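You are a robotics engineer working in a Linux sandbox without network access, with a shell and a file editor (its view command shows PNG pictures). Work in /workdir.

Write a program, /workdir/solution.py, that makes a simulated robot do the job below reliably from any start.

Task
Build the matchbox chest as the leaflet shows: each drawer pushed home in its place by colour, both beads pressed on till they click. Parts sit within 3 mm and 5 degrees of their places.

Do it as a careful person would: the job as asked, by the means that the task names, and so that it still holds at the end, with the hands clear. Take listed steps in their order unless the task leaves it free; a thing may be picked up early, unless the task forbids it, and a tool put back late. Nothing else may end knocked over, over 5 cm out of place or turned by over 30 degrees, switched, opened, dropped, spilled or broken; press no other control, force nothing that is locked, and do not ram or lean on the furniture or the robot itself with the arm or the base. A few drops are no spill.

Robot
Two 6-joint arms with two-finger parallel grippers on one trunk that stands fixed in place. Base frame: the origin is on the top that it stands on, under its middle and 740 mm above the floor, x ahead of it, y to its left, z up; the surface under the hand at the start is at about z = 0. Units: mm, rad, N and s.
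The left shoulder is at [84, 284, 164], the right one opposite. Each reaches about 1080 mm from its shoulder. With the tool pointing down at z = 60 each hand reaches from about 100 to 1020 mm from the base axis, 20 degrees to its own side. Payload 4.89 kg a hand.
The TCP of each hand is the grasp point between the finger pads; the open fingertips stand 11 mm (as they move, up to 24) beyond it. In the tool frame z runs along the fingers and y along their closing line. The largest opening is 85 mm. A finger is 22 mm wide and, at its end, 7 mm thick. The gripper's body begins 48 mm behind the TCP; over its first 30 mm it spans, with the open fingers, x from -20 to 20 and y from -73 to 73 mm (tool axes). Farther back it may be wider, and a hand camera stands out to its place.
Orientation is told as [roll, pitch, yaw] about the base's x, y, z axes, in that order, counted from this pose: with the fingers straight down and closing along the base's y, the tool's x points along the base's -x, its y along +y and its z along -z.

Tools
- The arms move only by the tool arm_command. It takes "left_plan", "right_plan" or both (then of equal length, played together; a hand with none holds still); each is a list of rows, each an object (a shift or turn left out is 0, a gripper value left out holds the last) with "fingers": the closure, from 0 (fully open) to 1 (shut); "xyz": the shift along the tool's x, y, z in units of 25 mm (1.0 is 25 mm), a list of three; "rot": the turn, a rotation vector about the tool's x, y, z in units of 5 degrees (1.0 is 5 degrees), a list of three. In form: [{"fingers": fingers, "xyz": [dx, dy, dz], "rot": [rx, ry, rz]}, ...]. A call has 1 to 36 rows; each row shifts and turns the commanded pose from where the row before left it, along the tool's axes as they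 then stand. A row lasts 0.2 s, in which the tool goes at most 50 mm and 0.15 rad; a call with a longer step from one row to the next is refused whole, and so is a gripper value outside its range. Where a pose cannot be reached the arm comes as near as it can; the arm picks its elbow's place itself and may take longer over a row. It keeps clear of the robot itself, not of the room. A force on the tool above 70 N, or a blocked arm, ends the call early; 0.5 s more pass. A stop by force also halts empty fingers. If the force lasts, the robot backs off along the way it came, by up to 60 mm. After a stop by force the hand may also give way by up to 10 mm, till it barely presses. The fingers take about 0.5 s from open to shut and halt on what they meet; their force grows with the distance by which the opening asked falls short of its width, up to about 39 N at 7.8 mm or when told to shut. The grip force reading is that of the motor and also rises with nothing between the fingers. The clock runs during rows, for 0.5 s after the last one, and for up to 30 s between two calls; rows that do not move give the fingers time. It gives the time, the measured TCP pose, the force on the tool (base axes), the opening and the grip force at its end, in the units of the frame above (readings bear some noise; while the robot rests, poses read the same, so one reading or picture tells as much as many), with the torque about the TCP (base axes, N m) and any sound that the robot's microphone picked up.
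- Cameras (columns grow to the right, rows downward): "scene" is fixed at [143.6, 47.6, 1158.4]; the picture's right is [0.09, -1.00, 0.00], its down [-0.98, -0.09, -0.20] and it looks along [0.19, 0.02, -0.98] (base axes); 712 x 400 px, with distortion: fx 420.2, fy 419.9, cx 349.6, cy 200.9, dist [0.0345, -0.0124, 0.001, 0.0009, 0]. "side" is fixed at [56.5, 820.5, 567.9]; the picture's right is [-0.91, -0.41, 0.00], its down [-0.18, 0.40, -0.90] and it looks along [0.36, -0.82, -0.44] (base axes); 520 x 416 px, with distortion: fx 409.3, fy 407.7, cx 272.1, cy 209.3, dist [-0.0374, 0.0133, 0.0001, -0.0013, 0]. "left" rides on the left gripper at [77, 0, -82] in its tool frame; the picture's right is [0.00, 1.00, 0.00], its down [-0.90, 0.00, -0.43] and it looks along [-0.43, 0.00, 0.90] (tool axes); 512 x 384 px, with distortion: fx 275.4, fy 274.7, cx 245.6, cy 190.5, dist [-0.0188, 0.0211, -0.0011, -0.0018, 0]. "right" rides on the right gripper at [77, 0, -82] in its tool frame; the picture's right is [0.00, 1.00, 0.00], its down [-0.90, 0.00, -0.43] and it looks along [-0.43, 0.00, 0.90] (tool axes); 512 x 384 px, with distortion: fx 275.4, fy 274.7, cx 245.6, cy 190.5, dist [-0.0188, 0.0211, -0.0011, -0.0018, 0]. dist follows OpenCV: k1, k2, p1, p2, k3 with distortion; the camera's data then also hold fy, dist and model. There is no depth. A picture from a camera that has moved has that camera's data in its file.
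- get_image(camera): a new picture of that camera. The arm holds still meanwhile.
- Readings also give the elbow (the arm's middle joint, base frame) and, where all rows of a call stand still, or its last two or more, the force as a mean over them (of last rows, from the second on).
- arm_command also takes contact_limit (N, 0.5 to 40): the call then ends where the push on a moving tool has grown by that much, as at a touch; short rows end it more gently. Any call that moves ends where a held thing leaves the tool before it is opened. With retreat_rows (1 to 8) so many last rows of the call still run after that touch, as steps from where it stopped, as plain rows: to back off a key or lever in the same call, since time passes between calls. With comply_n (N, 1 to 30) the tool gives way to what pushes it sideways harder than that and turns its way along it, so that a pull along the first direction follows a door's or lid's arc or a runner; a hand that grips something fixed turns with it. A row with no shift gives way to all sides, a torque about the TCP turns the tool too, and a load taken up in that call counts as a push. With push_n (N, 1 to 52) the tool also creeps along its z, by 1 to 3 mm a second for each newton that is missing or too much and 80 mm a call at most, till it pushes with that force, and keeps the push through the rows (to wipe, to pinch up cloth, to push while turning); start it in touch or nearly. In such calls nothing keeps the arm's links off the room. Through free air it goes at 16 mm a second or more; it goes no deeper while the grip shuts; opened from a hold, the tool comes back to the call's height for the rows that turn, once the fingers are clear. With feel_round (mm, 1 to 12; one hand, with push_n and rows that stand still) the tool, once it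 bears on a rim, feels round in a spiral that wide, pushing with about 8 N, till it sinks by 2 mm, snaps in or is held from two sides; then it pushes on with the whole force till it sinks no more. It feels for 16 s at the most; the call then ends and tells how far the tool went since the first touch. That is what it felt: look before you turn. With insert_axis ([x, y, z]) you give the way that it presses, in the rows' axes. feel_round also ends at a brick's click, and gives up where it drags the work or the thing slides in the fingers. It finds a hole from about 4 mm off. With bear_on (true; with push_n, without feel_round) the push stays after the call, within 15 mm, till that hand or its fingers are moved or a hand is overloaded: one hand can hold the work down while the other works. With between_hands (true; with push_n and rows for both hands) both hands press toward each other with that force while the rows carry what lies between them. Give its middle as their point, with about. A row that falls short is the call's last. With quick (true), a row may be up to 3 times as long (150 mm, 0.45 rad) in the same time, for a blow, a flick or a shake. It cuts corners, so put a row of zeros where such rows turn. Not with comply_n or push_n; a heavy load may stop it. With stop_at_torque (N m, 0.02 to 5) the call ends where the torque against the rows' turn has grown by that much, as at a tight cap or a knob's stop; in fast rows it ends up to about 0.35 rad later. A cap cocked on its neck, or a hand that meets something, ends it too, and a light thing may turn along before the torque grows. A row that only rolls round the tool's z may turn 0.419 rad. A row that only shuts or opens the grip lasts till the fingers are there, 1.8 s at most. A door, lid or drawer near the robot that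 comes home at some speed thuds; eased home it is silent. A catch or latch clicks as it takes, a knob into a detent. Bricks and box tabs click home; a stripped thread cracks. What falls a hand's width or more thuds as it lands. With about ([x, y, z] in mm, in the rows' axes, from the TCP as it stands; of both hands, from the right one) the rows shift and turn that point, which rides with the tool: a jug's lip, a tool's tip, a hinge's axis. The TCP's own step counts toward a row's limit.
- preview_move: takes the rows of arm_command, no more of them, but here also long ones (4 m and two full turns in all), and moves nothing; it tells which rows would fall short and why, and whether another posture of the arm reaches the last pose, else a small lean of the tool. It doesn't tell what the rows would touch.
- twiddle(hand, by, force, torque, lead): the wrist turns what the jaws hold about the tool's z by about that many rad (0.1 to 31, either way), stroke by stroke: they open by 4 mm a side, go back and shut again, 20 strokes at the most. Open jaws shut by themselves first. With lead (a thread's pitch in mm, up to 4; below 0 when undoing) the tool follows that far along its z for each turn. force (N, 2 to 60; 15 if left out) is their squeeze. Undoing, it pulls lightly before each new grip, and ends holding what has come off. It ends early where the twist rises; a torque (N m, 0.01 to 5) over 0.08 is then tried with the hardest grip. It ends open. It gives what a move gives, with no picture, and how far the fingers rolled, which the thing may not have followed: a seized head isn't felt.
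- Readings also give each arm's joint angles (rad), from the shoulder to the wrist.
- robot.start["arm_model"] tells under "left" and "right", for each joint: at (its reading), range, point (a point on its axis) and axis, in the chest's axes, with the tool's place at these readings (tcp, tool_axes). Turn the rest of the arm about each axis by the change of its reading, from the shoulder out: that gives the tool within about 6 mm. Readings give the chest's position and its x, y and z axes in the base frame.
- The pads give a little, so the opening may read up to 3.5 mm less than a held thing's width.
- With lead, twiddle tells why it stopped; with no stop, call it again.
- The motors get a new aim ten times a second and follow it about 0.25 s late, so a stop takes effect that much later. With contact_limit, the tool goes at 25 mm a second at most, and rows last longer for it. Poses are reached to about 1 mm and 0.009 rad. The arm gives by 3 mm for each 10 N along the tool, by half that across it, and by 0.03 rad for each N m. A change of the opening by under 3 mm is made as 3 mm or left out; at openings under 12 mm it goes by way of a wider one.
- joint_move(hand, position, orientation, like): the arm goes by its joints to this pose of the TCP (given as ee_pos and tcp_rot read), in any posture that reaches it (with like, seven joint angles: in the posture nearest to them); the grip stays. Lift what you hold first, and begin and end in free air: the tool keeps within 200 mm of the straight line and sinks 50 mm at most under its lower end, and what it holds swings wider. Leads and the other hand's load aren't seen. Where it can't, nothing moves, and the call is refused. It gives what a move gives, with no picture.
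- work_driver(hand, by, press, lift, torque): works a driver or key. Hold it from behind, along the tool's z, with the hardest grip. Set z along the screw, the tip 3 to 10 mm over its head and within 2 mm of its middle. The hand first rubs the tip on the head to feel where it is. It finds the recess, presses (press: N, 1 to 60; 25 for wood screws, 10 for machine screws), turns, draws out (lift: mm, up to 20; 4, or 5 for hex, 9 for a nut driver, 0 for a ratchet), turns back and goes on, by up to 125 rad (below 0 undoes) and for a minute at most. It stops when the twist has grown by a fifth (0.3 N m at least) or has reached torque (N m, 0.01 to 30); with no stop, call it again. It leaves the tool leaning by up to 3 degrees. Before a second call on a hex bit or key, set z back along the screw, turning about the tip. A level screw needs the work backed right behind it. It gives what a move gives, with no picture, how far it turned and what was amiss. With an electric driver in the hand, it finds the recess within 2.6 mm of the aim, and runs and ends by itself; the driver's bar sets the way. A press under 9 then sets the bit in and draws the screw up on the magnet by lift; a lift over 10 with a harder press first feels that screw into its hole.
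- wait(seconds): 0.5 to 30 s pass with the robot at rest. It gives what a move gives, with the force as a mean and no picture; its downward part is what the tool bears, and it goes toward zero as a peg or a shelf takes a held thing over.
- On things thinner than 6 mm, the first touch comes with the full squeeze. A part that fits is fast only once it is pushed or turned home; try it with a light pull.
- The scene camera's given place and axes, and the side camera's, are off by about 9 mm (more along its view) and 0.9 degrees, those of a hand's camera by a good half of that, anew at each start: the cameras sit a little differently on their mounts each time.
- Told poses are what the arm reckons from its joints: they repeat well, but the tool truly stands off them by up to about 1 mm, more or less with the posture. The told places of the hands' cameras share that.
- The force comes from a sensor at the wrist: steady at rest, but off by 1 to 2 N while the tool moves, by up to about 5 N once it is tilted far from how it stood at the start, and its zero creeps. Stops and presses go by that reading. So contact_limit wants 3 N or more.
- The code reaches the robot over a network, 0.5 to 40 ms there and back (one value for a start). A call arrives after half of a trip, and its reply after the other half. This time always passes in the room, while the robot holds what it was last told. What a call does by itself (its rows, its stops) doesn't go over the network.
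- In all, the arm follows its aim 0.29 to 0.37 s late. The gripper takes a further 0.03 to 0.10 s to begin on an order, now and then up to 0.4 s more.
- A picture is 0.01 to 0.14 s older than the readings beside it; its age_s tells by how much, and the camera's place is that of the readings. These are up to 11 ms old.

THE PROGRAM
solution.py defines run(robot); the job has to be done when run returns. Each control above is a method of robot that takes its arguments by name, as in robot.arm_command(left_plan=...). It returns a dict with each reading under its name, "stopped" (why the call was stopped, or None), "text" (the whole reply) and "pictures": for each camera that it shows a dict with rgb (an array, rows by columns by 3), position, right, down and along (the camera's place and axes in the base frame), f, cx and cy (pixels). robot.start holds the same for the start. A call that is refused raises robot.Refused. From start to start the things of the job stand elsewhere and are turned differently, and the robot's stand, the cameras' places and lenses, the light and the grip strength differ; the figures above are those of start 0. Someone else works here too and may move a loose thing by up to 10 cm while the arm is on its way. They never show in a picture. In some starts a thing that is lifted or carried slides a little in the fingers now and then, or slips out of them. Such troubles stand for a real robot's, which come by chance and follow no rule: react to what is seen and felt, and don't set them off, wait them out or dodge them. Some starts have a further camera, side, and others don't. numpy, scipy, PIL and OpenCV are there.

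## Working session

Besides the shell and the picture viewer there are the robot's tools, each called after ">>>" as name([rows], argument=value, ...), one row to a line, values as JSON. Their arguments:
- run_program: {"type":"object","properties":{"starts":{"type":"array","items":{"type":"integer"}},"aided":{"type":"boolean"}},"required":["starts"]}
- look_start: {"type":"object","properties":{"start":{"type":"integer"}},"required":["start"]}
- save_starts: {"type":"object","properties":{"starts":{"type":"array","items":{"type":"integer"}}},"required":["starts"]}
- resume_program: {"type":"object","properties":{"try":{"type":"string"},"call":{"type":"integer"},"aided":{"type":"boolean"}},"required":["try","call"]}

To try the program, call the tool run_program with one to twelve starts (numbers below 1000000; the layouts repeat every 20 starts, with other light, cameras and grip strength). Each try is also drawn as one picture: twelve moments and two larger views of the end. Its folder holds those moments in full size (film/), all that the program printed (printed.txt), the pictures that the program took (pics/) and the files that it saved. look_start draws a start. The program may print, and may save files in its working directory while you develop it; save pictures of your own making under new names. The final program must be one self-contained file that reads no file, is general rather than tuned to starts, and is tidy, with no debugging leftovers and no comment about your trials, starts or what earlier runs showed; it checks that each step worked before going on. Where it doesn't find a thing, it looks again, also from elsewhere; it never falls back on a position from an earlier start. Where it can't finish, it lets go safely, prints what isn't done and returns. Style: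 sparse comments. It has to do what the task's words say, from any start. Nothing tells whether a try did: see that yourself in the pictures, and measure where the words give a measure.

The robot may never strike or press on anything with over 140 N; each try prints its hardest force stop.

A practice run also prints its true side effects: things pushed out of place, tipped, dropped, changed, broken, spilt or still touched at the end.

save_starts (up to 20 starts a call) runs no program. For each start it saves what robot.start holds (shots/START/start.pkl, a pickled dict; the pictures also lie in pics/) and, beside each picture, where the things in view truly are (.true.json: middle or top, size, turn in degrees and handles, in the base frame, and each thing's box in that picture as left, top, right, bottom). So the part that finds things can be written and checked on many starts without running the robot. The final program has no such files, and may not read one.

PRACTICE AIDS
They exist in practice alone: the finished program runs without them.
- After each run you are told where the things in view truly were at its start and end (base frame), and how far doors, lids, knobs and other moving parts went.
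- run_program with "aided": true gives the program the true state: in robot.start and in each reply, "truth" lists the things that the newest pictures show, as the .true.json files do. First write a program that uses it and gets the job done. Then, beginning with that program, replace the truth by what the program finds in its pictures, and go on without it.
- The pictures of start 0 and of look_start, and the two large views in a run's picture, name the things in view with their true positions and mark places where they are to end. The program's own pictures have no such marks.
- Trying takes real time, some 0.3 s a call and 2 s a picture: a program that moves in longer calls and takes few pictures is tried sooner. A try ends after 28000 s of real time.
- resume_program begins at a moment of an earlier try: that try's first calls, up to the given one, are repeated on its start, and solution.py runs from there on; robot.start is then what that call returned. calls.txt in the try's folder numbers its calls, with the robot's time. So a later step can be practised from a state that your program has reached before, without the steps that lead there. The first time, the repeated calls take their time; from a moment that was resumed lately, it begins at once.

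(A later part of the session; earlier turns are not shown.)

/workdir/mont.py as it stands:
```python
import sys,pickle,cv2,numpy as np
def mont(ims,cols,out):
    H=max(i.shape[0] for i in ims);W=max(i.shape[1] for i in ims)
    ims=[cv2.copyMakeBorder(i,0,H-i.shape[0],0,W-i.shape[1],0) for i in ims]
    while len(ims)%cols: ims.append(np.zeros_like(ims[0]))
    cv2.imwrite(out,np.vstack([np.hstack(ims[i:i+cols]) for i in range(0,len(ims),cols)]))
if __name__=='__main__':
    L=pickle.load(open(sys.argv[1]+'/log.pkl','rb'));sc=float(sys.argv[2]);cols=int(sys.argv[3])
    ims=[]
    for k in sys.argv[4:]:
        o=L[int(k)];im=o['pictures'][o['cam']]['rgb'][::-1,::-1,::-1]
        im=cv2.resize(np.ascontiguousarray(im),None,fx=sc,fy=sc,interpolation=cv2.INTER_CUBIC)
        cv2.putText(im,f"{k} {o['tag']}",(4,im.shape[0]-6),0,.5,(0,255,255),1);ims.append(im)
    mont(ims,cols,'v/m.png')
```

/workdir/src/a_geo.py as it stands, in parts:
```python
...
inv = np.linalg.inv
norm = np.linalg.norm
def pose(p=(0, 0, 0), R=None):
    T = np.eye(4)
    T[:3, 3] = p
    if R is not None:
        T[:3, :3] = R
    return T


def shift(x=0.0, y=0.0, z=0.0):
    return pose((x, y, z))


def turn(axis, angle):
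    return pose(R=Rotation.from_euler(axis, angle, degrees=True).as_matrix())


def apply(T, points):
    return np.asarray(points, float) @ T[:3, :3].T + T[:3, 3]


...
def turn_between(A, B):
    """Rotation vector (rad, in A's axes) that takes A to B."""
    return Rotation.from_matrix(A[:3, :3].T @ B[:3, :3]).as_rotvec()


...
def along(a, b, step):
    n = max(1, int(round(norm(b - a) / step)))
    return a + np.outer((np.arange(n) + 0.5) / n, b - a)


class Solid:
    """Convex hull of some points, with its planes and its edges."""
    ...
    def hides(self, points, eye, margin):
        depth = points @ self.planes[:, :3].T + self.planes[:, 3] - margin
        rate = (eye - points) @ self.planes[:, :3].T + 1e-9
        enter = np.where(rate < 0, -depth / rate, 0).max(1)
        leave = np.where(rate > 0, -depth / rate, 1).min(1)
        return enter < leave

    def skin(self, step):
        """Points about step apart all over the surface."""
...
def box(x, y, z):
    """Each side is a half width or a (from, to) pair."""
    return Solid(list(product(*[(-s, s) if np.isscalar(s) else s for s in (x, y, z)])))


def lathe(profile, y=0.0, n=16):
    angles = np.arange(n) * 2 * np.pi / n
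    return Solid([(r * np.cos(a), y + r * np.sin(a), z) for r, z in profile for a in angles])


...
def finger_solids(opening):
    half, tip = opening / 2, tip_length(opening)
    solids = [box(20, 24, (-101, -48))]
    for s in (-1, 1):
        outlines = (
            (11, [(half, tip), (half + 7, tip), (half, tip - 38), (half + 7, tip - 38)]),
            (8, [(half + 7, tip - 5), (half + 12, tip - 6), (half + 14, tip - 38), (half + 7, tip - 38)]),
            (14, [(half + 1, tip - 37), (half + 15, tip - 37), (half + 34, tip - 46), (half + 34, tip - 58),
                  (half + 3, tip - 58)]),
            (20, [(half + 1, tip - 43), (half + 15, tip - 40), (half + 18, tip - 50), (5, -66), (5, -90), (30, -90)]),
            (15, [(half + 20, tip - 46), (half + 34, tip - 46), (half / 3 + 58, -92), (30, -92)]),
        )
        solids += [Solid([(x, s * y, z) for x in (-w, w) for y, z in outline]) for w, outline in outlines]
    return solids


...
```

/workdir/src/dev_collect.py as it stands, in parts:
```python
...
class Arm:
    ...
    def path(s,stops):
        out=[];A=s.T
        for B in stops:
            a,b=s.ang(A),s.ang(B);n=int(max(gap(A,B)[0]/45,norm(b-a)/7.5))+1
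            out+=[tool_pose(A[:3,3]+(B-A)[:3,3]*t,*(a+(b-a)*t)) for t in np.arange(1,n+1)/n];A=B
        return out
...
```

View /workdir/v/m.png

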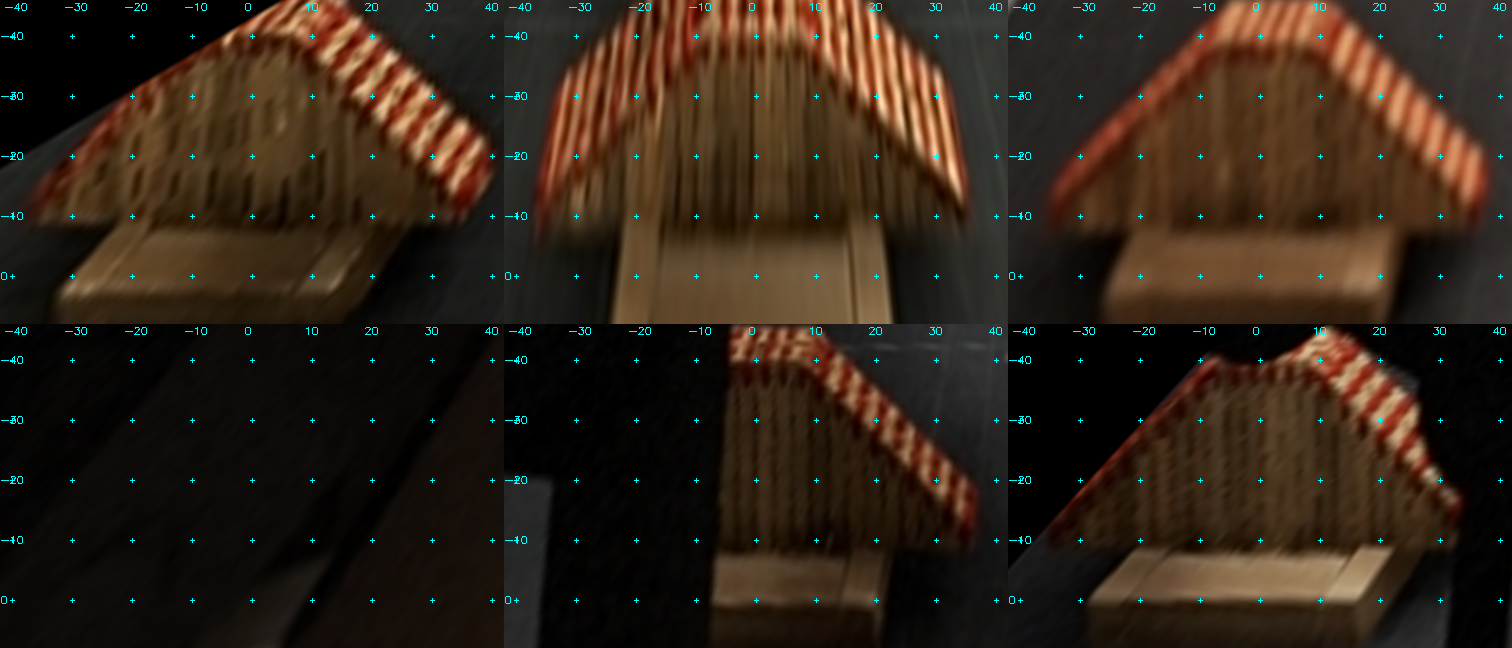

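```bash
cd /workdir; python3 - <<'E'
s=open('src/a_geo.py').read()
s=s.replace("    solids = [box(20, 24, (-101, -48))]\n","    solids = [Solid([(a * x, b * y, z) for a in (-1, 1) for b in (-1, 1)\n                     for x, y, z in ((15, 16, -48), (20, 24, -60), (20, 24, -101))])]\n")
open('src/a_geo.py','w').write(s)
E
cat > src/b_parts.py <<'E'


# ---------------------------------------------------------------- the kit

BOARD_TOP = 12.0
POST_Y, POST_TOP = 57.5, 112.0
BAY_Y = 25.0
LEAFLET_ROWS = (("blue", "green"), ("red", "blue"), ("green", "red"))  # bottom up, left then right
X, Y, Z = np.eye(3)


def window(centre, normal, across, width, height):
    """A rectangular hole in a face, as its outline and the face's normal."""
    up = np.cross(normal, across)
    return np.array([centre + a * across * width / 2 + b * up * height / 2
                     for a, b in ((-1, -1), (1, -1), (1, 1), (-1, 1))]), normal


def post_holes(height):
    return [window(y * Y + z * Z, n, X, 7.7, 7.7) for y in (-POST_Y, POST_Y) for z, n in ((0, -Z), (height, Z))]


class Shape:
    """What a part looks like: coloured solids (None: the part's own colour) and holes in the first one."""

    def __init__(self, pieces, holes=(), step=4.0):
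        self.solids = [solid for solid, _ in pieces]
        self.colours = [colour for _, colour in pieces]
        self.skin = np.vstack([solid.skin(min(step, 4.0)) for solid in self.solids])
        self.corners = np.vstack([solid.corners for solid in self.solids])
        self.middle = (self.solids[0].corners.min(0) + self.solids[0].corners.max(0)) / 2
        self.radius = norm(self.corners - self.middle, axis=1).max()
        rows = []
        for k, solid in enumerate(self.solids):
            for a, b, first, second in solid.edges:
                rows += [(*p, *(b - a) / norm(b - a), *first, *second, *(first + second), k, 0)
                         for p in along(a, b, step if k == 0 else min(step, 3.0))]
        for outline, normal in holes:
            for a, b in zip(outline, np.roll(outline, -1, 0)):
                inward = outline.mean(0) - (a + b) / 2
                trim = (b - a) * (0.12 if norm(b - a) < 10 else 0.04)
                rows += [(*p, *(b - a) / norm(b - a), *normal, *normal, *inward / norm(inward), 0, 1)
                         for p in along(a + trim, b - trim, min(step, 2.0))]
        rows = np.array(rows)
        self.point, self.tangent, self.first, self.second, self.outward = np.split(rows[:, :15], 5, axis=1)
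        self.piece, self.hole = rows[:, 15].astype(int), rows[:, 16] > 0


ring = np.arange(12) * np.pi / 6
PLINTH = Shape([(box(37, 74, (0, 12)), None)]
               + [(lathe([(3, 12), (3, POST_TOP - 3), (2.1, POST_TOP - 0.9), (0.8, POST_TOP)], y), "wood")
                  for y in (-POST_Y, POST_Y)])
STOREY = Shape([(box(29, 66, (0, 27)), None)],
               post_holes(27) + [window(-29 * X + y * Y + 13.5 * Z, -X, Y, 47.6, 22.2) for y in (-BAY_Y, BAY_Y)])
TOP = Shape([(box(29.5, 72, (0, 9)), None)],
            post_holes(9) + [window(18 * X + 9 * Z, Z, X, 5.6, 30.6)])
CREST = Shape([(Solid([(x, s * y, z) for x in (-2.6, 2.6) for s in (-1, 1) for y, z in ((36, 8), (36, 12.5), (9, 40))]), None),
               (box(2.5, 14.5, (0, 8)), None)], step=2.5)
BEAD = Shape([(lathe([(6.2, 0), (8, 2.2), (8, 11.5), (4, 16)], n=20), None)],
             [(np.c_[3.3 * np.cos(ring), 3.3 * np.sin(ring), 0 * ring], -Z)], step=2.5)
KNOB = Solid([(x, r * np.cos(a), 10 + r * np.sin(a)) for a in ring for x, r in ((-31, 2), (-33, 3.8), (-35.5, 3.8), (-37.5, 1.5))])
DRAWER = Shape([(box(26.5, 23.2, (0, 20)), None), (KNOB, "yellow")], [window(20 * Z, Z, X, 48.6, 42)], step=3.0)


class Part:
    def __init__(self, name, shape, colour):
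        self.name, self.shape, self.colour = name, shape, colour
        self.T = None
        self.placed = False

    @property
    def middle(self):
        return apply(self.T, self.shape.middle)
E
cat > src/c_vision.py <<'E'


# ---------------------------------------------------------------- seeing

HUES = {"red": (-15, 11), "brown": (12, 27), "wood": (26, 52), "warm": (-10, 45), "green": (100, 160), "blue": (200, 240)}


def sample(image, pixels):
    return cv2.remap(image, np.ascontiguousarray(pixels, np.float32), None, cv2.INTER_LINEAR, borderMode=cv2.BORDER_REPLICATE)


def ramp(value, zero, one):
    return np.clip((value - zero) / (one - zero), 0, 1)


class Camera:
    """How a hand's camera differs from what is told of it."""

    def __init__(self):
        self.correction = np.eye(4)
        self.cast = np.ones(3, np.float32)


class View:
    def __init__(self, picture, camera, tool, opening):
        self.rgb, self.camera, self.tool = picture["rgb"], camera, tool
        self.fingers = finger_solids(int(round(opening)))
        self.focal = np.array([picture["f"], picture.get("fy", picture["f"])])
        self.centre = np.array([picture["cx"], picture["cy"]])
        self.dist = np.array(picture.get("dist", np.zeros(5)), float)
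        u, _, v = np.linalg.svd(np.array([picture["right"], picture["down"], picture["along"]]).T)
        self.told = pose(picture["position"], u @ v)
        self.signals = {}

    @property
    def eye(self):
        return self.told @ self.camera.correction

    def project(self, points):
        """Pixels of the points, and whether they lie in the picture."""
        local = apply(inv(self.eye), points)
        x, y = np.clip(np.moveaxis(local[..., :2] / np.maximum(local[..., 2:], 1), -1, 0), -1.3, 1.3)
        k1, k2, p1, p2, k3 = self.dist
        r = x * x + y * y
        radial = 1 + r * (k1 + r * (k2 + r * k3))
        pixels = np.stack([x * radial + 2 * p1 * x * y + p2 * (r + 2 * x * x),
                           y * radial + 2 * p2 * x * y + p1 * (r + 2 * y * y)], -1) * self.focal + self.centre
        size = np.array(self.rgb.shape[1::-1])
        return pixels, (abs(pixels - size / 2) < size / 2 - 6).all(-1) & (local[..., 2] > 20)

    def rays(self, pixels):
        """Directions through the pixels, in the camera's axes."""
        K = np.c_[np.diag([*self.focal, 0])[:, :2], [*self.centre, 1]]
        flat = cv2.undistortPoints(np.asarray(pixels, float).reshape(-1, 1, 2), K, self.dist)[:, 0]
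        return np.c_[flat, np.ones(len(flat))]

    def hidden(self, points, others=(), margin=1.0):
        """Which points lie behind the fingers or behind other parts."""
        eye = self.eye[:3, 3]
        sight = points.mean(0) - eye
        reach = norm(points - points.mean(0), axis=1).max()
        groups = [(self.fingers, self.tool, margin)]
        for other in others:
            t = np.clip((other.middle - eye) @ sight / (sight @ sight), 0, 1)
            if norm(eye + t * sight - other.middle) < other.shape.radius + reach:
                groups.append((other.shape.solids, other.T, -0.6))
        result = np.zeros(len(points), bool)
        for solids, T, grown in groups:
            local, source = apply(inv(T), points), apply(inv(T), eye)
            for solid in solids:
                result |= solid.hides(local, source, grown)
        return result

    def open_sky(self):
        """Small picture that is 0 on the fingers."""
        if "sky" not in self.signals:
            h, w = self.rgb.shape[:2]
            grid = np.stack(np.meshgrid(np.arange(0, w, 8), np.arange(0, h, 8)), -1)
            free = ~self.hidden(apply(self.eye, 300 * self.rays(grid)), margin=2.5)
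            self.signals["sky"] = free.reshape(grid.shape[:2]).astype(np.float32)
        return self.signals["sky"]

    def signal(self, colour):
        """How strongly each pixel shows the colour: 0 on grey and on other hues."""
        if colour not in self.signals:
            rgb = self.rgb.astype(np.float32) / self.camera.cast
            hue, saturation, _ = cv2.split(cv2.cvtColor(cv2.GaussianBlur(rgb, (0, 0), 0.8), cv2.COLOR_RGB2HSV))
            hue = (hue + 60) % 360 - 60
            if colour == "yellow":
                match = ramp(hue, 32, 38) * ramp(hue, 75, 65) * ramp(hue + 40 * saturation, 56, 63)
            else:
                low, high = HUES[colour]
                match = ramp(hue, low - 3, low + 3) * ramp(hue, high + 3, high - 3)
            self.signals[colour] = (np.ptp(rgb, axis=2) * match * ramp(saturation, 0.1, 0.28)).astype(np.float32)
        return self.signals[colour]


def calibrate(camera, views):
    """Find the camera's colour cast and its true place on the hand; give the points that this triangulates."""
    pixels = np.vstack([cv2.blur(v.rgb, (3, 3))[130::4, ::4].reshape(-1, 3) for v in views]).astype(np.float32)
    pixels = pixels[pixels.mean(1) > 35]
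    camera.cast = np.median(pixels / pixels.mean(1, keepdims=True), 0)

    sift = cv2.SIFT_create(3000, contrastThreshold=0.012, enable_precise_upscale=True)
    features = []
    for view in views:
        free = cv2.resize(view.open_sky(), view.rgb.shape[1::-1]) > 0.99
        keys, descriptors = sift.detectAndCompute(cv2.cvtColor(view.rgb, cv2.COLOR_RGB2GRAY), free.astype(np.uint8))
        features.append((view.rays([k.pt for k in keys]), descriptors, [k.size for k in keys]))
    pairs = []
    for i, j in combinations(range(len(views)), 2):
        for m, n in cv2.BFMatcher().knnMatch(features[i][1], features[j][1], k=2):
            if m.distance < 0.75 * n.distance and features[i][2][m.queryIdx] < 8:
                pairs.append((i, j, *features[i][0][m.queryIdx], *features[j][0][m.trainIdx]))
    pairs = np.array(pairs)
    told = np.array([v.told for v in views])

    def correction(x):
        return pose(x[:3], Rotation.from_rotvec(x[3:], degrees=True).as_matrix())

    def triangulate(x, pairs):
        A, B = (told @ correction(x))[pairs[:, :2].T.astype(int)]
        a, b = np.einsum("nij,nj->ni", A[:, :3, :3], pairs[:, 2:5]), np.einsum("nij,nj->ni", B[:, :3, :3], pairs[:, 5:])
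        base, across = B[:, :3, 3] - A[:, :3, 3], np.cross(a, b)
        slopes = [np.einsum("nji,nj->ni", C[:, :3, :2], np.cross(base, ray)) for C, ray in ((A, b), (B, a))]
        miss = views[0].focal[0] * (across * base).sum(1) / norm(np.hstack(slopes), axis=1)
        depth = (np.cross(base, b) * across).sum(1) / (across * across).sum(1)
        return miss, A[:, :3, 3] + a * depth[:, None], depth

    x = np.zeros(6)
    for limit, scale in ((20, 3), (6, 1), (3, 0.4)):
        miss, points, depth = triangulate(x, pairs)
        good = pairs[(abs(miss) < limit) & (depth > 100) & (points[:, 2] > -60) & (points[:, 2] < 300)]
        x = least_squares(lambda x: triangulate(x, good)[0], x, loss="cauchy", f_scale=scale, x_scale=[1, 1, 1, .2, .2, .2]).x
    camera.correction = correction(x)
    miss, points, _ = triangulate(x, good)
    return points[abs(miss) < 0.5]


def visible_edges(part, T, view, others):
    """Indices of the shape's edge points that the view shows against something else."""
    shape = part.shape
    eye = apply(inv(T), view.eye[:3, 3])
    sight = eye - shape.point
    sight /= norm(sight, axis=1, keepdims=True)
    first, second = (sight * shape.first).sum(1), (sight * shape.second).sum(1)
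    chosen = np.flatnonzero(np.where(shape.hole, first > 0.3, first * second < 0) & (abs((sight * shape.tangent).sum(1)) < 0.95))
    chosen = chosen[view.project(apply(T, shape.point[chosen]))[1]]
    for k, solid in enumerate(shape.solids if len(shape.solids) > 1 else ()):
        chosen = chosen[(shape.piece[chosen] == k) | ~solid.hides(shape.point[chosen], eye, 0.7)]
    return chosen[~view.hidden(apply(T, shape.point[chosen]), others)] if len(chosen) else chosen


def measure_edges(part, T, view, chosen, reach):
    """For each edge point: pixels to the edge seen, its contrast, and pixels per mm of a shift."""
    shape = part.shape
    points = apply(T, shape.point[chosen])
    pixels = view.project(points)[0]
    slope = np.stack([view.project(points + 0.1 * axis)[0] - pixels for axis in (X, Y, Z)], -1) * 10
    tangent = np.einsum("nij,nj->ni", slope, shape.tangent[chosen] @ T[:3, :3].T)
    tangent /= norm(tangent, axis=1, keepdims=True)
    normal = tangent[:, ::-1] * (1, -1)
    gradient = np.einsum("ni,nij->nj", normal, slope)
    sign = np.sign((gradient * (shape.outward[chosen] @ T[:3, :3].T)).sum(1))[:, None]
    normal, gradient = normal * sign, gradient * sign

    span = int(2 * max(2.0, reach * np.median(norm(gradient, axis=1))))
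    steps = np.arange(-span - 8, span + 9) / 2
    lines = [pixels[:, None] + steps[:, None] * normal[:, None] + side * tangent[:, None] for side in (-1.2, 0, 1.2)]
    strength = np.zeros(lines[0].shape[:2], np.float32)
    for k in np.unique(shape.piece[chosen]):
        rows = shape.piece[chosen] == k
        strength[rows] = sum(sample(view.signal(shape.colours[k] or part.colour), line[rows]) for line in lines) / 3
    mean = cv2.blur(strength, (5, 1))
    inside, outside = mean[:, 5:-11], mean[:, 11:-5]
    contrast = (inside - outside) / (inside + outside + 25)
    best = (contrast * (1 - 0.5 * (steps[8:-8] / steps[-9]) ** 2)).argmax(1)
    rows = np.arange(len(chosen))[:, None]

    profile = sum(sample(view.rgb, line).astype(np.float32) for line in lines)[rows, best[:, None] + np.arange(17)]
    jump = profile[:, 2:6].mean(1) - profile[:, 11:15].mean(1)
    fall = np.maximum(np.einsum("nkc,nc->nk", profile[:, 2:-4] - profile[:, 4:-2], jump), 0)
    fall = np.maximum(fall - 0.5 * fall.max(1, keepdims=True), 0) + 1e-6
    offset = steps[8 + best] + fall @ np.arange(-5, 6) / 2 / fall.sum(1)
    return offset, contrast[rows[:, 0], best], gradient


def fit(part, T, views, others=(), reaches=(8, 4, 2, 1), give=(10, 10, 10, 10, 10, 10)):
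    """Move the part from T, by about `give` (its own axes), till its edges lie on those in the views.

    Gives the pose and the share of the edges that were found.
    """
    anchor, middle, share = T, shift(*part.shape.middle), 0.0
    stiffness = np.diag(1 / np.array(give, float) ** 2)
    for reach in reaches:
        found = []
        for view in views:
            chosen = visible_edges(part, T, view, others)
            if len(chosen) > 4:
                offset, contrast, gradient = measure_edges(part, T, view, chosen, reach)
                gradient = gradient @ T[:3, :3]
                lever = np.radians(np.cross(part.shape.point[chosen] - part.shape.middle, gradient))
                found.append(np.c_[offset, ramp(contrast, 0.1, 0.35), gradient, lever])
        if sum(map(len, found)) < 15:
            return T, 0.0
        found = np.vstack(found)
        offset, trust, J = found[:, 0], found[:, 1], found[:, 2:]
        moved = inv(anchor @ middle) @ T @ middle
        moved = np.r_[moved[:3, 3], np.degrees(turn_between(np.eye(4), moved))]
        step = np.zeros(6)
        for scale in np.geomspace(max(1.0, reach * np.median(norm(J[:, :3], axis=1))), max(0.5, reach / 5), 6):
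            weight = trust / (1 + ((offset - J @ step) / scale) ** 2) / max(1.0, scale) ** 2 / 2
            step = np.linalg.solve(J.T @ (J * weight[:, None]) + stiffness, J.T @ (weight * offset) - stiffness @ moved)
        T = T @ middle @ pose(step[:3], Rotation.from_rotvec(step[3:], degrees=True).as_matrix()) @ inv(middle)
        share = np.mean(trust * np.exp(-((offset - J @ step) / 1.2) ** 2))
    return T, share
E
cat > dev.py <<'E'
import pickle,glob,os,sys,time
exec(''.join(open(f'/workdir/src/{n}.py').read() for n in ('a_geo','b_parts','c_vision')))
from mont import mont
SH={'storey':(STOREY,'wood'),'top':(TOP,'brown'),'crest':(CREST,'warm'),'bead':(BEAD,'yellow'),'drawer':(DRAWER,None),'plinth':(PLINTH,'brown')}
def load(run,recal=False):
    L=pickle.load(open(run+'/log.pkl','rb'));cams={n:Camera() for n in('left','right')};V=[]
    for o in L:
        v=View(o['pictures'][o['cam']],cams[o['cam']],o['T'],o['opening']);v.tag=o['tag'];v.side=o['cam'];v.thing=o.get('thing');V.append(v)
    f=run+'/cal2.pkl'
    if recal or not os.path.exists(f):
        out={}
        for n,c in cams.items():
            pts=calibrate(c,[v for v in V if v.side==n and v.tag=='cal']);out[n]=(c.correction,c.cast,pts)
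        pickle.dump(out,open(f,'wb'))
    out=pickle.load(open(f,'rb'))
    for n,c in cams.items():c.correction,c.cast,c.cloud=out[n]
    return V,cams
def truth_part(t,V):
    k=t['name'].split()[-1];sh,col=SH[k];c=(sh.corners.min(0)+sh.corners.max(0))/2
    T=shift(*t['centre'])@turn('z',t['yaw']+90)@shift(*-c)
    p=Part(k,sh,col);p.T=T;p.tilt=t['tilt']
    if col is None:
        sc={c:sum(float(sample(v.signal(c),v.project(p.middle[None,None])[0])[0,0]) for v in V) for c in('red','green','blue')};p.colour=max(sc,key=sc.get)
    return p
def draw(p,T,v,others=(),k=3,pad=14,size=None,reach=1):
    ch=visible_edges(p,T,v,others);px=v.project(apply(T,p.shape.corners))[0]
    lo=np.maximum(px.min(0)-pad,0).astype(int);hi=np.minimum(px.max(0)+pad,[511,383]).astype(int)
    if size:k=size/max(hi-lo)
    im=cv2.resize(np.ascontiguousarray(v.rgb[lo[1]:hi[1],lo[0]:hi[0],::-1]),None,fx=k,fy=k,interpolation=cv2.INTER_CUBIC)
    if len(ch):
        off,con,g=measure_edges(p,T,v,ch,reach);q=v.project(apply(T,p.shape.point[ch]))[0]
        for a,o,c in zip(q,off,con):
            cv2.circle(im,tuple((((a-lo+.5)*k-.5)*4).round().astype(int)),5,(255,0,255) if c<.15 else (0,255,0) if abs(o)<.7 else (0,0,255),-1,cv2.LINE_AA,2)
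    return np.ascontiguousarray(im[::-1,::-1])
RUNS=sorted(glob.glob('/workdir/runs/00[89]*'))
E
cat > t2.py <<'E'
from dev import *
for run in RUNS:
    t0=time.time();V,cams=load(run,True)
    print(run[-8:],[(n[0],c.correction[:3,3].round(1),len(c.cloud)) for n,c in cams.items()],round(time.time()-t0,1))
    for n,c in cams.items():
        z=c.cloud[:,2];h,e=np.histogram(z,np.arange(-5,45,.5));h=np.convolve(h,[1,1,1],'same');print('   ',[(float(a+.25),int(b)) for a,b,l,r in zip(e[1:],h[1:],h,h[2:]) if b>=l and b>r and b>60])
E
python3 t2.py
```

```text
_start12 [('l', array([-1.3,  1.5, -2.9]), 1720), ('r', array([ -3.7,   4.4, -16.8]), 1931)] 2.3
    [(18.25, 68), (21.25, 113), (25.75, 86), (34.75, 78), (38.75, 78), (40.25, 70), (41.25, 72)]
    [(19.25, 91), (23.25, 67), (25.75, 69), (30.75, 71), (33.25, 71), (38.75, 76), (41.25, 79)]
8_start3 [('l', array([-4.3, -4.1, -6.4]), 1637), ('r', array([ 4. ,  1.4, -3.4]), 818)] 2.0
    [(19.75, 61), (21.25, 63), (22.25, 72), (25.75, 93), (33.75, 88), (39.25, 99), (42.25, 69)]
    [(19.25, 67)]
_start10 [('l', array([-3.2,  3.1, -3.9]), 1763), ('r', array([ 0.7,  1. , -1.1]), 938)] 2.0
    [(19.25, 100), (20.25, 106), (21.25, 106), (26.25, 122), (28.75, 61), (32.75, 64), (34.25, 80), (39.25, 72), (41.75, 98)]
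    [(20.75, 82), (25.25, 63)]
_start15 [('l', array([-1.9, -2.3, -3.5]), 1403), ('r', array([-4.7,  0.1,  5.1]), 1230)] 1.8
    [(20.25, 106), (21.25, 107), (23.25, 64), (26.75, 90), (33.75, 70)]
    [(19.75, 73), (25.75, 82)]
_start17 [('l', array([-2.4,  2.7, -0.6]), 1546), ('r', array([ 0.7, -1.7,  3.9]), 679)] 2.2
    [(19.75, 103), (26.25, 65), (30.25, 66), (38.25, 87), (41.75, 96)]
    [(19.75, 80)]
9_start5 [('l', array([  0.3,   5.1, -13.3]), 2083), ('r', array([ 5.1, -0.5, -3.4]), 1450)] 2.4
    [(19.25, 78), (21.25, 88), (23.75, 88), (24.75, 86), (29.75, 98), (33.25, 76), (34.75, 71), (40.75, 87)]
    [(19.75, 72), (23.75, 88)]
9_start7 [('l', array([ -0.6,   4.1, -12.8]), 1896), ('r', array([ 2.3, -6.9,  4.6]), 707)] 2.0
    [(20.75, 105), (22.25, 95), (24.75, 118), (25.75, 111), (29.75, 79), (33.75, 86), (35.75, 87), (39.25, 106), (41.25, 109)]
    [(20.25, 80)]
9_start9 [('l', array([5.5, 4. , 0.7]), 1315), ('r', array([-0.8, -3.3, -2.4]), 1056)] 1.8
    [(20.25, 104), (26.25, 104), (38.75, 61), (41.75, 64)]
    [(19.75, 79)]
```

```bash
cd /workdir; cat > t3.py <<'E'
from dev import *
E={};ims={}
for run in RUNS:
    V,cams=load(run);groups={}
    for v in V:
        if v.thing and v.thing['name'].split()[-1] in SH:groups.setdefault((v.side,v.thing['name'],tuple(v.thing['centre'])),[]).append(v)
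    parts={k:truth_part(g[0].thing,g) for k,g in groups.items()}
    for k,g in groups.items():
        p=parts[k];oth=[q for kk,q in parts.items() if kk[1:]!=k[1:]]
        if p.tilt>1:continue
        T,s=fit(p,p.T@shift(2,-2,1)@turn('z',3),g,oth)
        d=apply(T,p.shape.middle)-p.middle;r=np.degrees(turn_between(p.T,T))
        E.setdefault(p.name,[]).append([*d,*r,s]);ims.setdefault(p.name,[]).append((s,draw(p,T,g[0],oth,size=300)))
        if s<.5 or norm(d)>2.5:print(run[-7:],k,d.round(1),r.round(1),round(s,2))
for k,e in E.items():
    e=np.array(e);e=e[e[:,6]>.3];print(k,len(e),'mean',e.mean(0).round(2),'sd',e.std(0).round(2))
o=[]
for k,l in ims.items():
    l.sort(key=lambda a:a[0]);o+=[l[i][1] for i in (0,1,len(l)//2)]
mont(o,6,'v/m.png')
E
time python3 t3.py
```

```text
start12 ('right', 'matchbox drawer', (389.0, -362.0, 22.0)) [ 0.4 -0.3 -0.5] [-0.5 -0.1  0.1] 0.36
start12 ('right', 'matchbox drawer', (269.0, -340.0, 22.0)) [ 1.6 -0.5 -2.6] [ 4.9 -0.8  0.3] 0.44
_start3 ('right', 'matchbox drawer', (467.0, -378.0, 22.0)) [-0.1  0.2 -0.5] [0.1 0.8 0.3] 0.45
start17 ('right', 'matchbox drawer', (395.0, -430.0, 22.0)) [2.4 1.5 1. ] [0. 0. 3.] 0.0
start17 ('right', 'matchbox drawer', (277.0, -175.0, 22.0)) [ 2.2 -0.1 -1.8] [6.3 0.  0.5] 0.6
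_start5 ('right', 'matchbox drawer', (418.0, -263.0, 22.0)) [ 0.1 -0.7 -0.5] [-0.6 -1.4  0. ] 0.48
_start7 ('right', 'matchbox drawer', (439.0, -312.0, 22.0)) [-0.  -0.6  0.1] [-0.3  0.   0. ] 0.5
drawer 46 mean [ 0.4   0.06 -0.43  0.16  0.04  0.01  0.59] sd [0.58 0.59 0.56 1.63 0.74 0.29 0.09]
bead 12 mean [ 0.45  0.12 -0.14 -0.67  1.2   3.49  0.81] sd [0.49 0.51 0.6  3.89 4.   0.92 0.06]
plinth 16 mean [ 0.35  0.17 -0.03  0.1   0.14  0.01  0.67] sd [0.48 0.46 0.56 0.27 0.25 0.14 0.03]
storey 18 mean [0.32 0.21 0.06 0.05 0.2  0.08 0.82] sd [0.42 0.32 0.49 0.17 0.68 0.17 0.1 ]
top 6 mean [ 0.26  0.24 -0.33  0.04 -0.    0.09  0.85] sd [0.31 0.36 0.43 0.09 0.49 0.3  0.02]
crest 8 mean [ 0.68  0.14 -0.99  0.09  0.04  0.12  0.59] sd [0.32 0.56 0.51 0.45 0.2  0.17 0.02]
real	0m21.258s
user	0m20.707s
sys	0m0.612s
```

View /workdir/v/m.png

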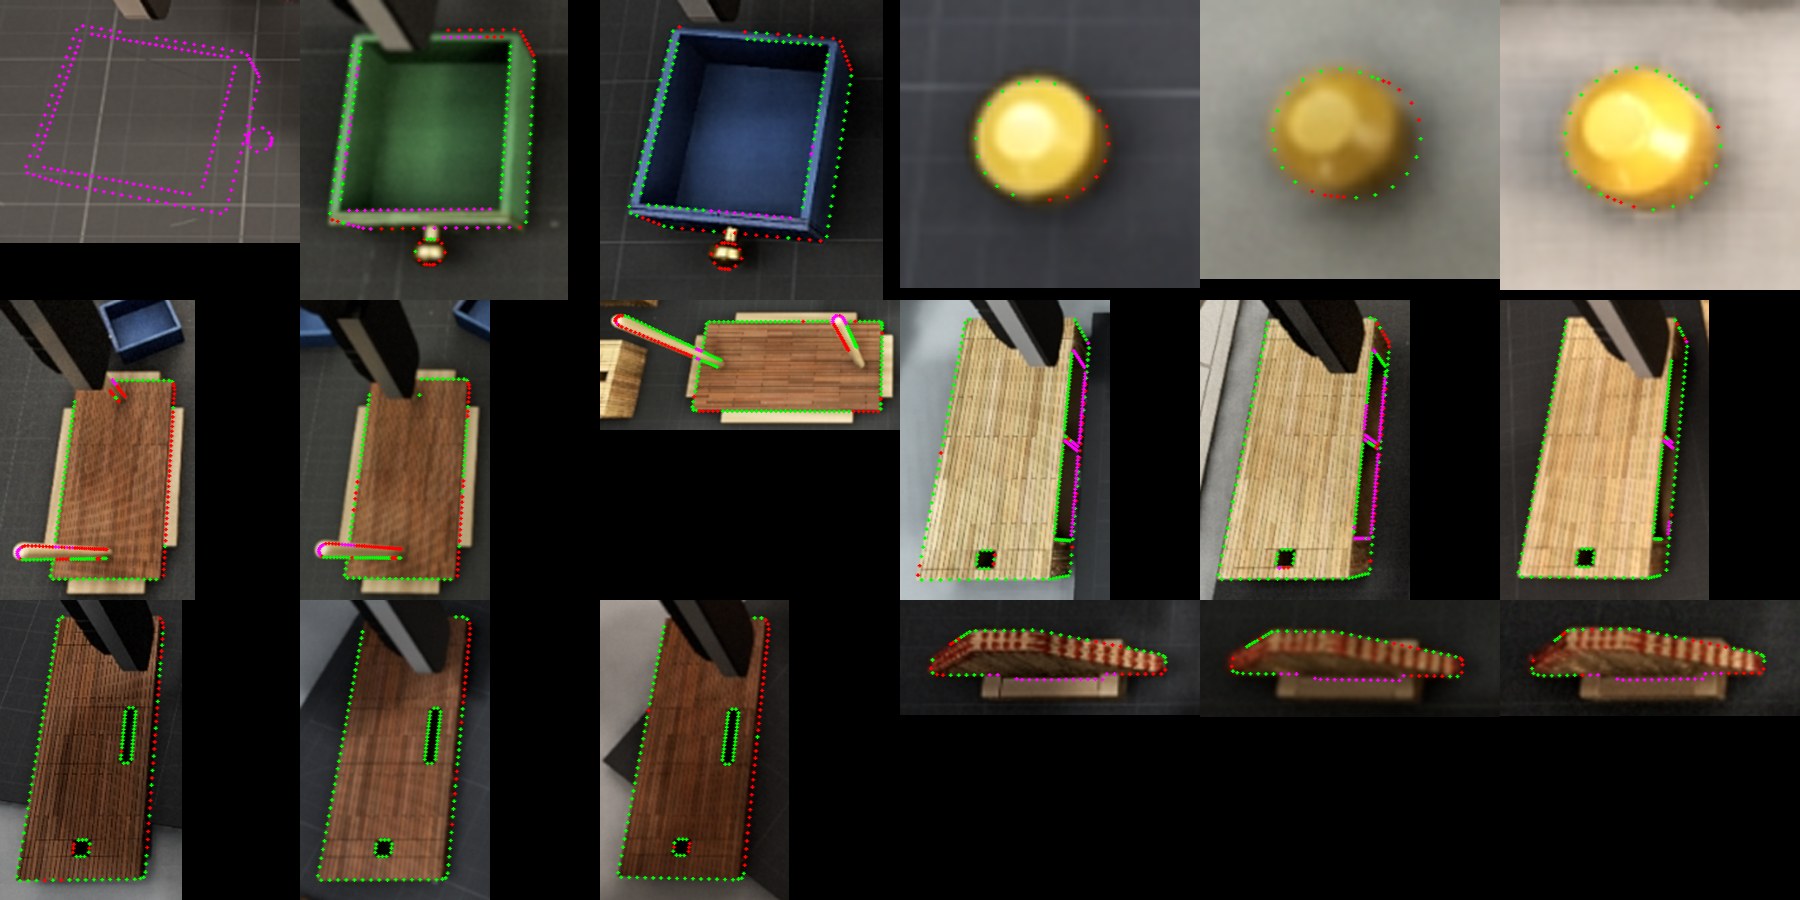

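```bash
cd /workdir; cat >> dev.py <<'E'
def rect(v,T,o,ex,ey,ru,rv,k=6,grid=10,gain=1):
    u,w=np.meshgrid(np.arange(ru[0],ru[1],1/k),np.arange(rv[0],rv[1],1/k))
    P=apply(T,np.array(o,float)+u[...,None]*np.array(ex,float)+w[...,None]*np.array(ey,float))
    im=cv2.remap(v.rgb[...,::-1].copy(),v.project(P)[0].astype(np.float32),None,cv2.INTER_CUBIC)
    im=np.clip(im*float(gain),0,255).astype(np.uint8)
    for a in range(int(np.ceil(ru[0]/grid))*grid,int(ru[1]),grid):
        x=int(round((a-ru[0])*k));cv2.putText(im,str(a),(x-8,10),0,.35,(255,255,0),1)
        for b in range(int(np.ceil(rv[0]/grid))*grid,int(rv[1]),grid):
            cv2.drawMarker(im,(x,int(round((b-rv[0])*k))),(255,255,0),cv2.MARKER_CROSS,4,1)
    for b in range(int(np.ceil(rv[0]/grid))*grid,int(rv[1]),grid):cv2.putText(im,str(b),(0,int((b-rv[0])*k)+3),0,.35,(255,255,0),1)
    return im
E
cat > t4.py <<'E'
from dev import *
c=[]
for run in RUNS:
    V,cams=load(run);groups={}
    for v in V:
        if v.thing and v.tag=='drawer':groups.setdefault(tuple(v.thing['centre']),[]).append(v)
    for g in groups.values():
        p=truth_part(g[0].thing,g);T,s=fit(p,p.T,g,give=(3,3,1,.2,.2,3))
        for v in g:
            d=norm(v.eye[:3,3]-p.middle);r=rect(v,T,(0,0,20),X,Y,(-42,32),(-28,28),k=2,grid=1000)
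            c.append((cv2.Laplacian(cv2.GaussianBlur(r,(0,0),1),cv2.CV_32F).std()*(s>.55),v,T,run))
c.sort(key=lambda a:-a[0]);ims=[]
for s,v,T,run in c[:6]:
    ims.append(rect(v,T,(0,0,20),X,Y,(-42,32),(-28,28),k=7,gain=1.5));print(run[-7:],apply(inv(T),v.eye[:3,3]).round())
mont(ims,3,'v/m.png')
E
python3 t4.py
```

```text
_start3 [-22. -70. 172.]
_start3 [-45. -14. 235.]
start17 [ 58. -40. 227.]
_start3 [-50.  57. 173.]
start17 [ -2. -45. 226.]
start17 [ 60.  36. 227.]
```

View /workdir/v/m.png

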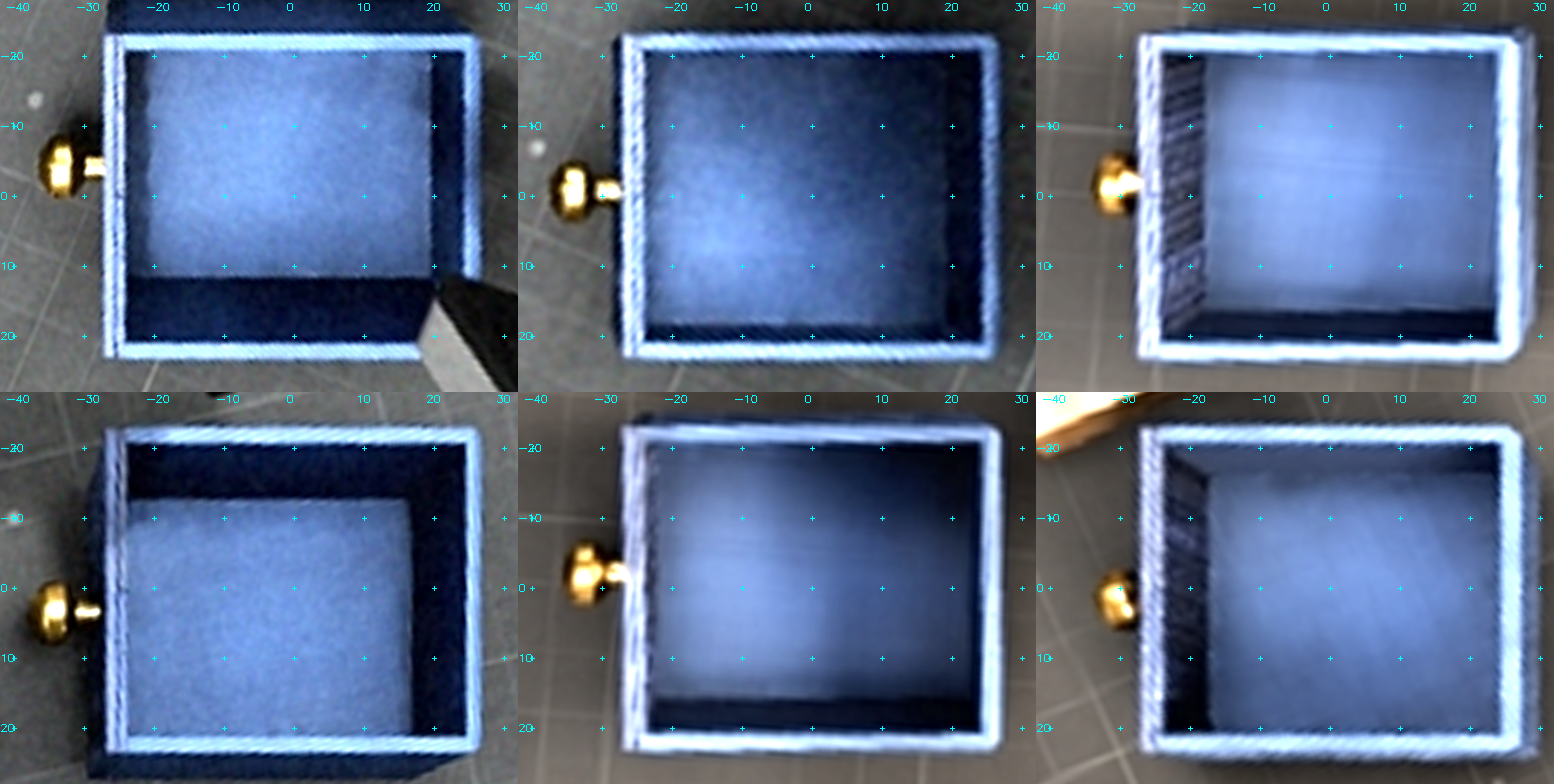

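```bash
cd /workdir; python3 - <<'E'
s=open('src/b_parts.py').read()
a=s.index('class Shape:');b=s.index('class Part:')
s=s[:a]+'''def spots(points, normal, sign):
    """Places that show the part's colour (sign 1) or don't (sign -1); they tell front from back."""
    return [(*p, *normal, sign) for p in points]


class Shape:
    """What a part looks like: solids with their colour (None: the part's own), holes in the first one, and spots."""

    def __init__(self, pieces, holes=(), marks=(), step=4.0):
        self.solids = [solid for solid, _ in pieces]
        self.colours = [colour for _, colour in pieces]
        self.marks = np.array(marks, float).reshape(-1, 7)
        self.skin = np.vstack([solid.skin(step) for solid in self.solids])
        self.corners = np.vstack([solid.corners for solid in self.solids])
        self.middle = (self.solids[0].corners.min(0) + self.solids[0].corners.max(0)) / 2
        self.radius = norm(self.corners - self.middle, axis=1).max()
        rows = []
        for k, solid in enumerate(self.solids):
            for a, b, first, second in solid.edges:
                rows += [(*p, *(b - a) / norm(b - a), *first, *second, *(first + second), k, 0)
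                         for p in along(a, b, step)]
        for outline, normal in holes:
            for a, b in zip(outline, np.roll(outline, -1, 0)):
                inward = outline.mean(0) - (a + b) / 2
                trim = (b - a) * (0.12 if norm(b - a) < 10 else 0.04)
                rows += [(*p, *(b - a) / norm(b - a), *normal, *normal, *inward / norm(inward), 0, 1)
                         for p in along(a + trim, b - trim, min(step, norm(b - a) / 4))]
        rows = np.array(rows)
        self.point, self.tangent, self.first, self.second, self.outward = np.split(rows[:, :15], 5, axis=1)
        self.piece, self.hole = rows[:, 15].astype(int), rows[:, 16] > 0
        self.sharp = (self.first * self.second).sum(1) < 0.3


RING = np.c_[np.cos(np.arange(12) * np.pi / 6), np.sin(np.arange(12) * np.pi / 6), np.zeros(12)]
POST = [(3.1, 12), (3.1, POST_TOP - 3), (2.2, POST_TOP - 0.9), (0.8, POST_TOP)]
PLINTH = Shape([(box(37, 74, (0, 12)), None), (lathe(POST, -POST_Y), "wood"), (lathe(POST, POST_Y), "wood")])

BAYS = np.array([(-29, y, z) for y in (-35, -25, -15, 15, 25, 35) for z in (15, 19)])
STOREY = Shape([(box(29, 66, (0, 27)), None)],
               post_holes(27) + [window(-29 * X + y * Y + 13.5 * Z, -X, Y, 47.6, 22.2) for y in (-BAY_Y, BAY_Y)],
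               spots(BAYS, -X, -1) + spots(BAYS * (-1, 1, 1), X, 1))

SLOT = np.array([(18, y, 9) for y in range(-10, 11, 4)])
TOP = Shape([(box(29.5, 72, (0, 9)), None)], post_holes(9) + [window(18 * X + 9 * Z, Z, X, 5.6, 30.6)],
            spots(SLOT, Z, -1) + spots(SLOT * (-1, 1, 1), Z, 1))

GABLE = Solid([(x, s * y, z) for x in (-2.6, 2.6) for s in (-1, 1) for y, z in ((36, 8), (36, 12.5), (9, 40))])
CREST = Shape([(GABLE, None), (box(2.5, 14.5, (0, 8)), None)], step=2.5)

BEAD = Shape([(lathe([(6.2, 0), (8, 2.2), (8, 11.5), (4, 16)], n=20), None)], [(3.3 * RING[::2], -Z)],
             spots(1.5 * RING, -Z, -1) + spots(1.5 * RING + 16 * Z, Z, 1), step=2.5)

KNOB = Solid([(x, r * c, 10 + r * s) for c, s, _ in RING for x, r in ((-31, 2), (-33, 4.4), (-35.5, 4.4), (-37.3, 1.5))])
DRAWER = Shape([(box((-27, 26.6), 23.2, (0, 20)), None), (KNOB, "yellow")], [window(20 * Z, Z, X, 48.2, 42)],
               spots(1.5 * RING[::3] + (-34, 0, 11), 0 * Z, 1), step=3.0)


'''+s[b:]
open('src/b_parts.py','w').write(s)
s=open('src/c_vision.py').read()
a=s.index('def visible_edges');b=s.index('def measure_edges')
s=s[:a]+'''def in_sight(part, T, view, others, points, pieces):
    """Which of these points of the part lie in the picture with nothing before them."""
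    shape, eye = part.shape, apply(inv(T), view.eye[:3, 3])
    seen = view.project(apply(T, points))[1]
    for k, solid in enumerate(shape.solids if len(shape.solids) > 1 else ()):
        seen &= (pieces == k) | ~solid.hides(points, eye, 0.7)
    return seen & ~view.hidden(apply(T, points), others) if seen.any() else seen


def visible_edges(part, T, view, others):
    """The edge points worth measuring in this view, and the way from each to its darker side."""
    shape = part.shape
    sight = apply(inv(T), view.eye[:3, 3]) - shape.point
    sight /= norm(sight, axis=1, keepdims=True)
    swap = (shape.second @ T[2, :3] > shape.first @ T[2, :3])[:, None]
    upper, lower = np.where(swap, shape.second, shape.first), np.where(swap, shape.first, shape.second)
    a, b = (sight * upper).sum(1), (sight * lower).sum(1)
    outline = (a * b < 0) & (~shape.sharp | (np.maximum(a, b) > 0.28))
    crease = shape.sharp & (upper @ T[2, :3] > 0.6) & (a > 0.28) & (b > 0)
    chosen = np.flatnonzero(np.where(shape.hole, a > 0.3, outline | crease) & (abs((sight * shape.tangent).sum(1)) < 0.95))
    chosen = chosen[in_sight(part, T, view, others, shape.point[chosen], shape.piece[chosen])]
    return chosen, np.where(crease[:, None], lower - upper, shape.outward)[chosen]


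'''+s[b:]
s=s.replace("def measure_edges(part, T, view, chosen, reach):","def measure_edges(part, T, view, chosen, outward, reach):")
s=s.replace("(shape.outward[chosen] @ T[:3, :3].T)","(outward @ T[:3, :3].T)")
s=s.replace("            chosen = visible_edges(part, T, view, others)","            chosen, outward = visible_edges(part, T, view, others)")
s=s.replace("measure_edges(part, T, view, chosen, reach)\n","measure_edges(part, T, view, chosen, outward, reach)\n")
s+='''

def evidence(part, T, views, others=()):
    """From -1 to 1: do the views show the part this way round? 0 where they can't tell."""
    marks, votes = part.shape.marks, [np.zeros(4)]
    for view in views if len(marks) else ():
        sight = apply(inv(T), view.eye[:3, 3]) - marks[:, :3]
        facing = (sight * marks[:, 3:6]).sum(1) >= 0.25 * norm(sight, axis=1) * norm(marks[:, 3:6], axis=1)
        seen = marks[facing & in_sight(part, T, view, others, marks[:, :3], len(part.shape.solids) - 1)]
        if len(seen):
            signal = view.signal(part.shape.colours[-1] or part.colour)
            strength = sample(signal, view.project(apply(T, seen[None, :, :3]))[0])[0]
            votes.append(seen[:, 6] * (2 * ramp(strength, 8, 32) - 1))
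    return np.concatenate(votes).mean()
'''
open('src/c_vision.py','w').write(s)
s=open('dev.py').read()
s=s.replace("ch=visible_edges(p,T,v,others)","ch,ow=visible_edges(p,T,v,others)").replace("measure_edges(p,T,v,ch,reach)","measure_edges(p,T,v,ch,ow,reach)")
open('dev.py','w').write(s)
s=open('t3.py').read()
s=s.replace("append([*d,*r,s])","append([*d,*r,s]+[evidence(p,T@turn('z',a),vv,oth) for vv in (g,[v for v in V if v.tag=='cal' and v.side==k[0]]) for a in (0,180)])")
s=s.replace("print(k,len(e),'mean',e.mean(0).round(2),'sd',e.std(0).round(2))","print(k,len(e),'mean',e.mean(0).round(2)[:7],'sd',e.std(0).round(2)[:7],'\\n    ev',e.min(0).round(2)[7:],e.max(0).round(2)[7:])")
s=s.replace("mont(o,6,'v/m.png')","mont(o,6,'v/m.png')")
open('t3.py','w').write(s)
E
time python3 t3.py
```

```text
start12 ('right', 'matchbox drawer', (389.0, -362.0, 22.0)) [ 0.6 -0.5 -1.5] [-0.3  8.  -0.5] 0.4
start12 ('right', 'matchbox drawer', (269.0, -340.0, 22.0)) [ 1.  -1.7 -2.3] [2.3 6.3 1.5] 0.5
_start3 ('right', 'matchbox drawer', (467.0, -378.0, 22.0)) [ 0.4 -0.2 -1.4] [1.3 0.6 0.3] 0.48
_start3 ('right', 'matchbox drawer', (314.0, -362.0, 22.0)) [ 0.1 -0.  -0.8] [0.2 5.1 0.2] 0.44
start10 ('right', 'matchbox drawer', (439.0, -362.0, 22.0)) [ 1.5  0.8 -0.8] [-0.   5.9 -0.2] 0.47
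start10 ('right', 'matchbox drawer', (314.0, -362.0, 22.0)) [ 1.7  0.8 -1.2] [-0.   5.8 -0.4] 0.47
start15 ('right', 'matchbox drawer', (280.0, -373.0, 22.0)) [ 0.9  0.7 -0.3] [0.  0.4 0.4] 0.46
start17 ('right', 'matchbox drawer', (395.0, -430.0, 22.0)) [2.4 1.5 1. ] [0. 0. 3.] 0.0
start17 ('right', 'matchbox drawer', (233.0, -266.0, 22.0)) [ 1.2  0.  -1.3] [-0.5  5.  -1. ] 0.46
_start7 ('right', 'matchbox drawer', (439.0, -312.0, 22.0)) [ 0.7 -0.5 -0.1] [0.2 3.4 0.1] 0.46
_start9 ('right', 'matchbox drawer', (451.0, -397.0, 22.0)) [ 1.8  0.9 -1.3] [0.3 5.5 0.3] 0.45
drawer 46 mean [ 0.42  0.04 -0.45 -0.05  1.03 -0.    0.62] sd [0.58 0.59 0.58 0.55 2.21 0.4  0.11] 
    ev [-0.3  -0.75 -0.76 -0.92] [ 0.75 -0.5   0.88 -0.67]
bead 12 mean [ 0.45  0.12 -0.14 -0.67  1.2   3.49  0.81] sd [0.49 0.51 0.6  3.89 4.   0.92 0.06] 
    ev [0.48 0.48 0.75 0.75] [0.9  0.9  0.97 0.97]
plinth 16 mean [ 0.05  0.08  0.02  0.05  0.26 -0.    0.68] sd [0.59 0.48 0.45 0.21 0.32 0.1  0.01] 
    ev [0. 0. 0. 0.] [0. 0. 0. 0.]
storey 18 mean [ 0.34  0.2  -0.06  0.03 -0.31  0.07  0.81] sd [0.42 0.3  0.46 0.14 0.46 0.17 0.07] 
    ev [-0.75 -0.86 -0.49 -0.91] [0.86 0.75 0.91 0.49]
top 6 mean [ 0.24  0.24 -0.38  0.05 -0.05  0.09  0.85] sd [0.31 0.34 0.43 0.08 0.31 0.31 0.03] 
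    ev [ 0.9  -0.9   0.35 -0.94] [ 0.9  -0.9   0.94 -0.35]
crest 8 mean [ 0.07  0.02  0.47 -0.02  0.6  -0.19  0.59] sd [0.34 0.31 0.38 0.57 0.23 0.13 0.05] 
    ev [0. 0. 0. 0.] [0. 0. 0. 0.]
real	0m26.357s
user	0m25.891s
sys	0m0.696s
```

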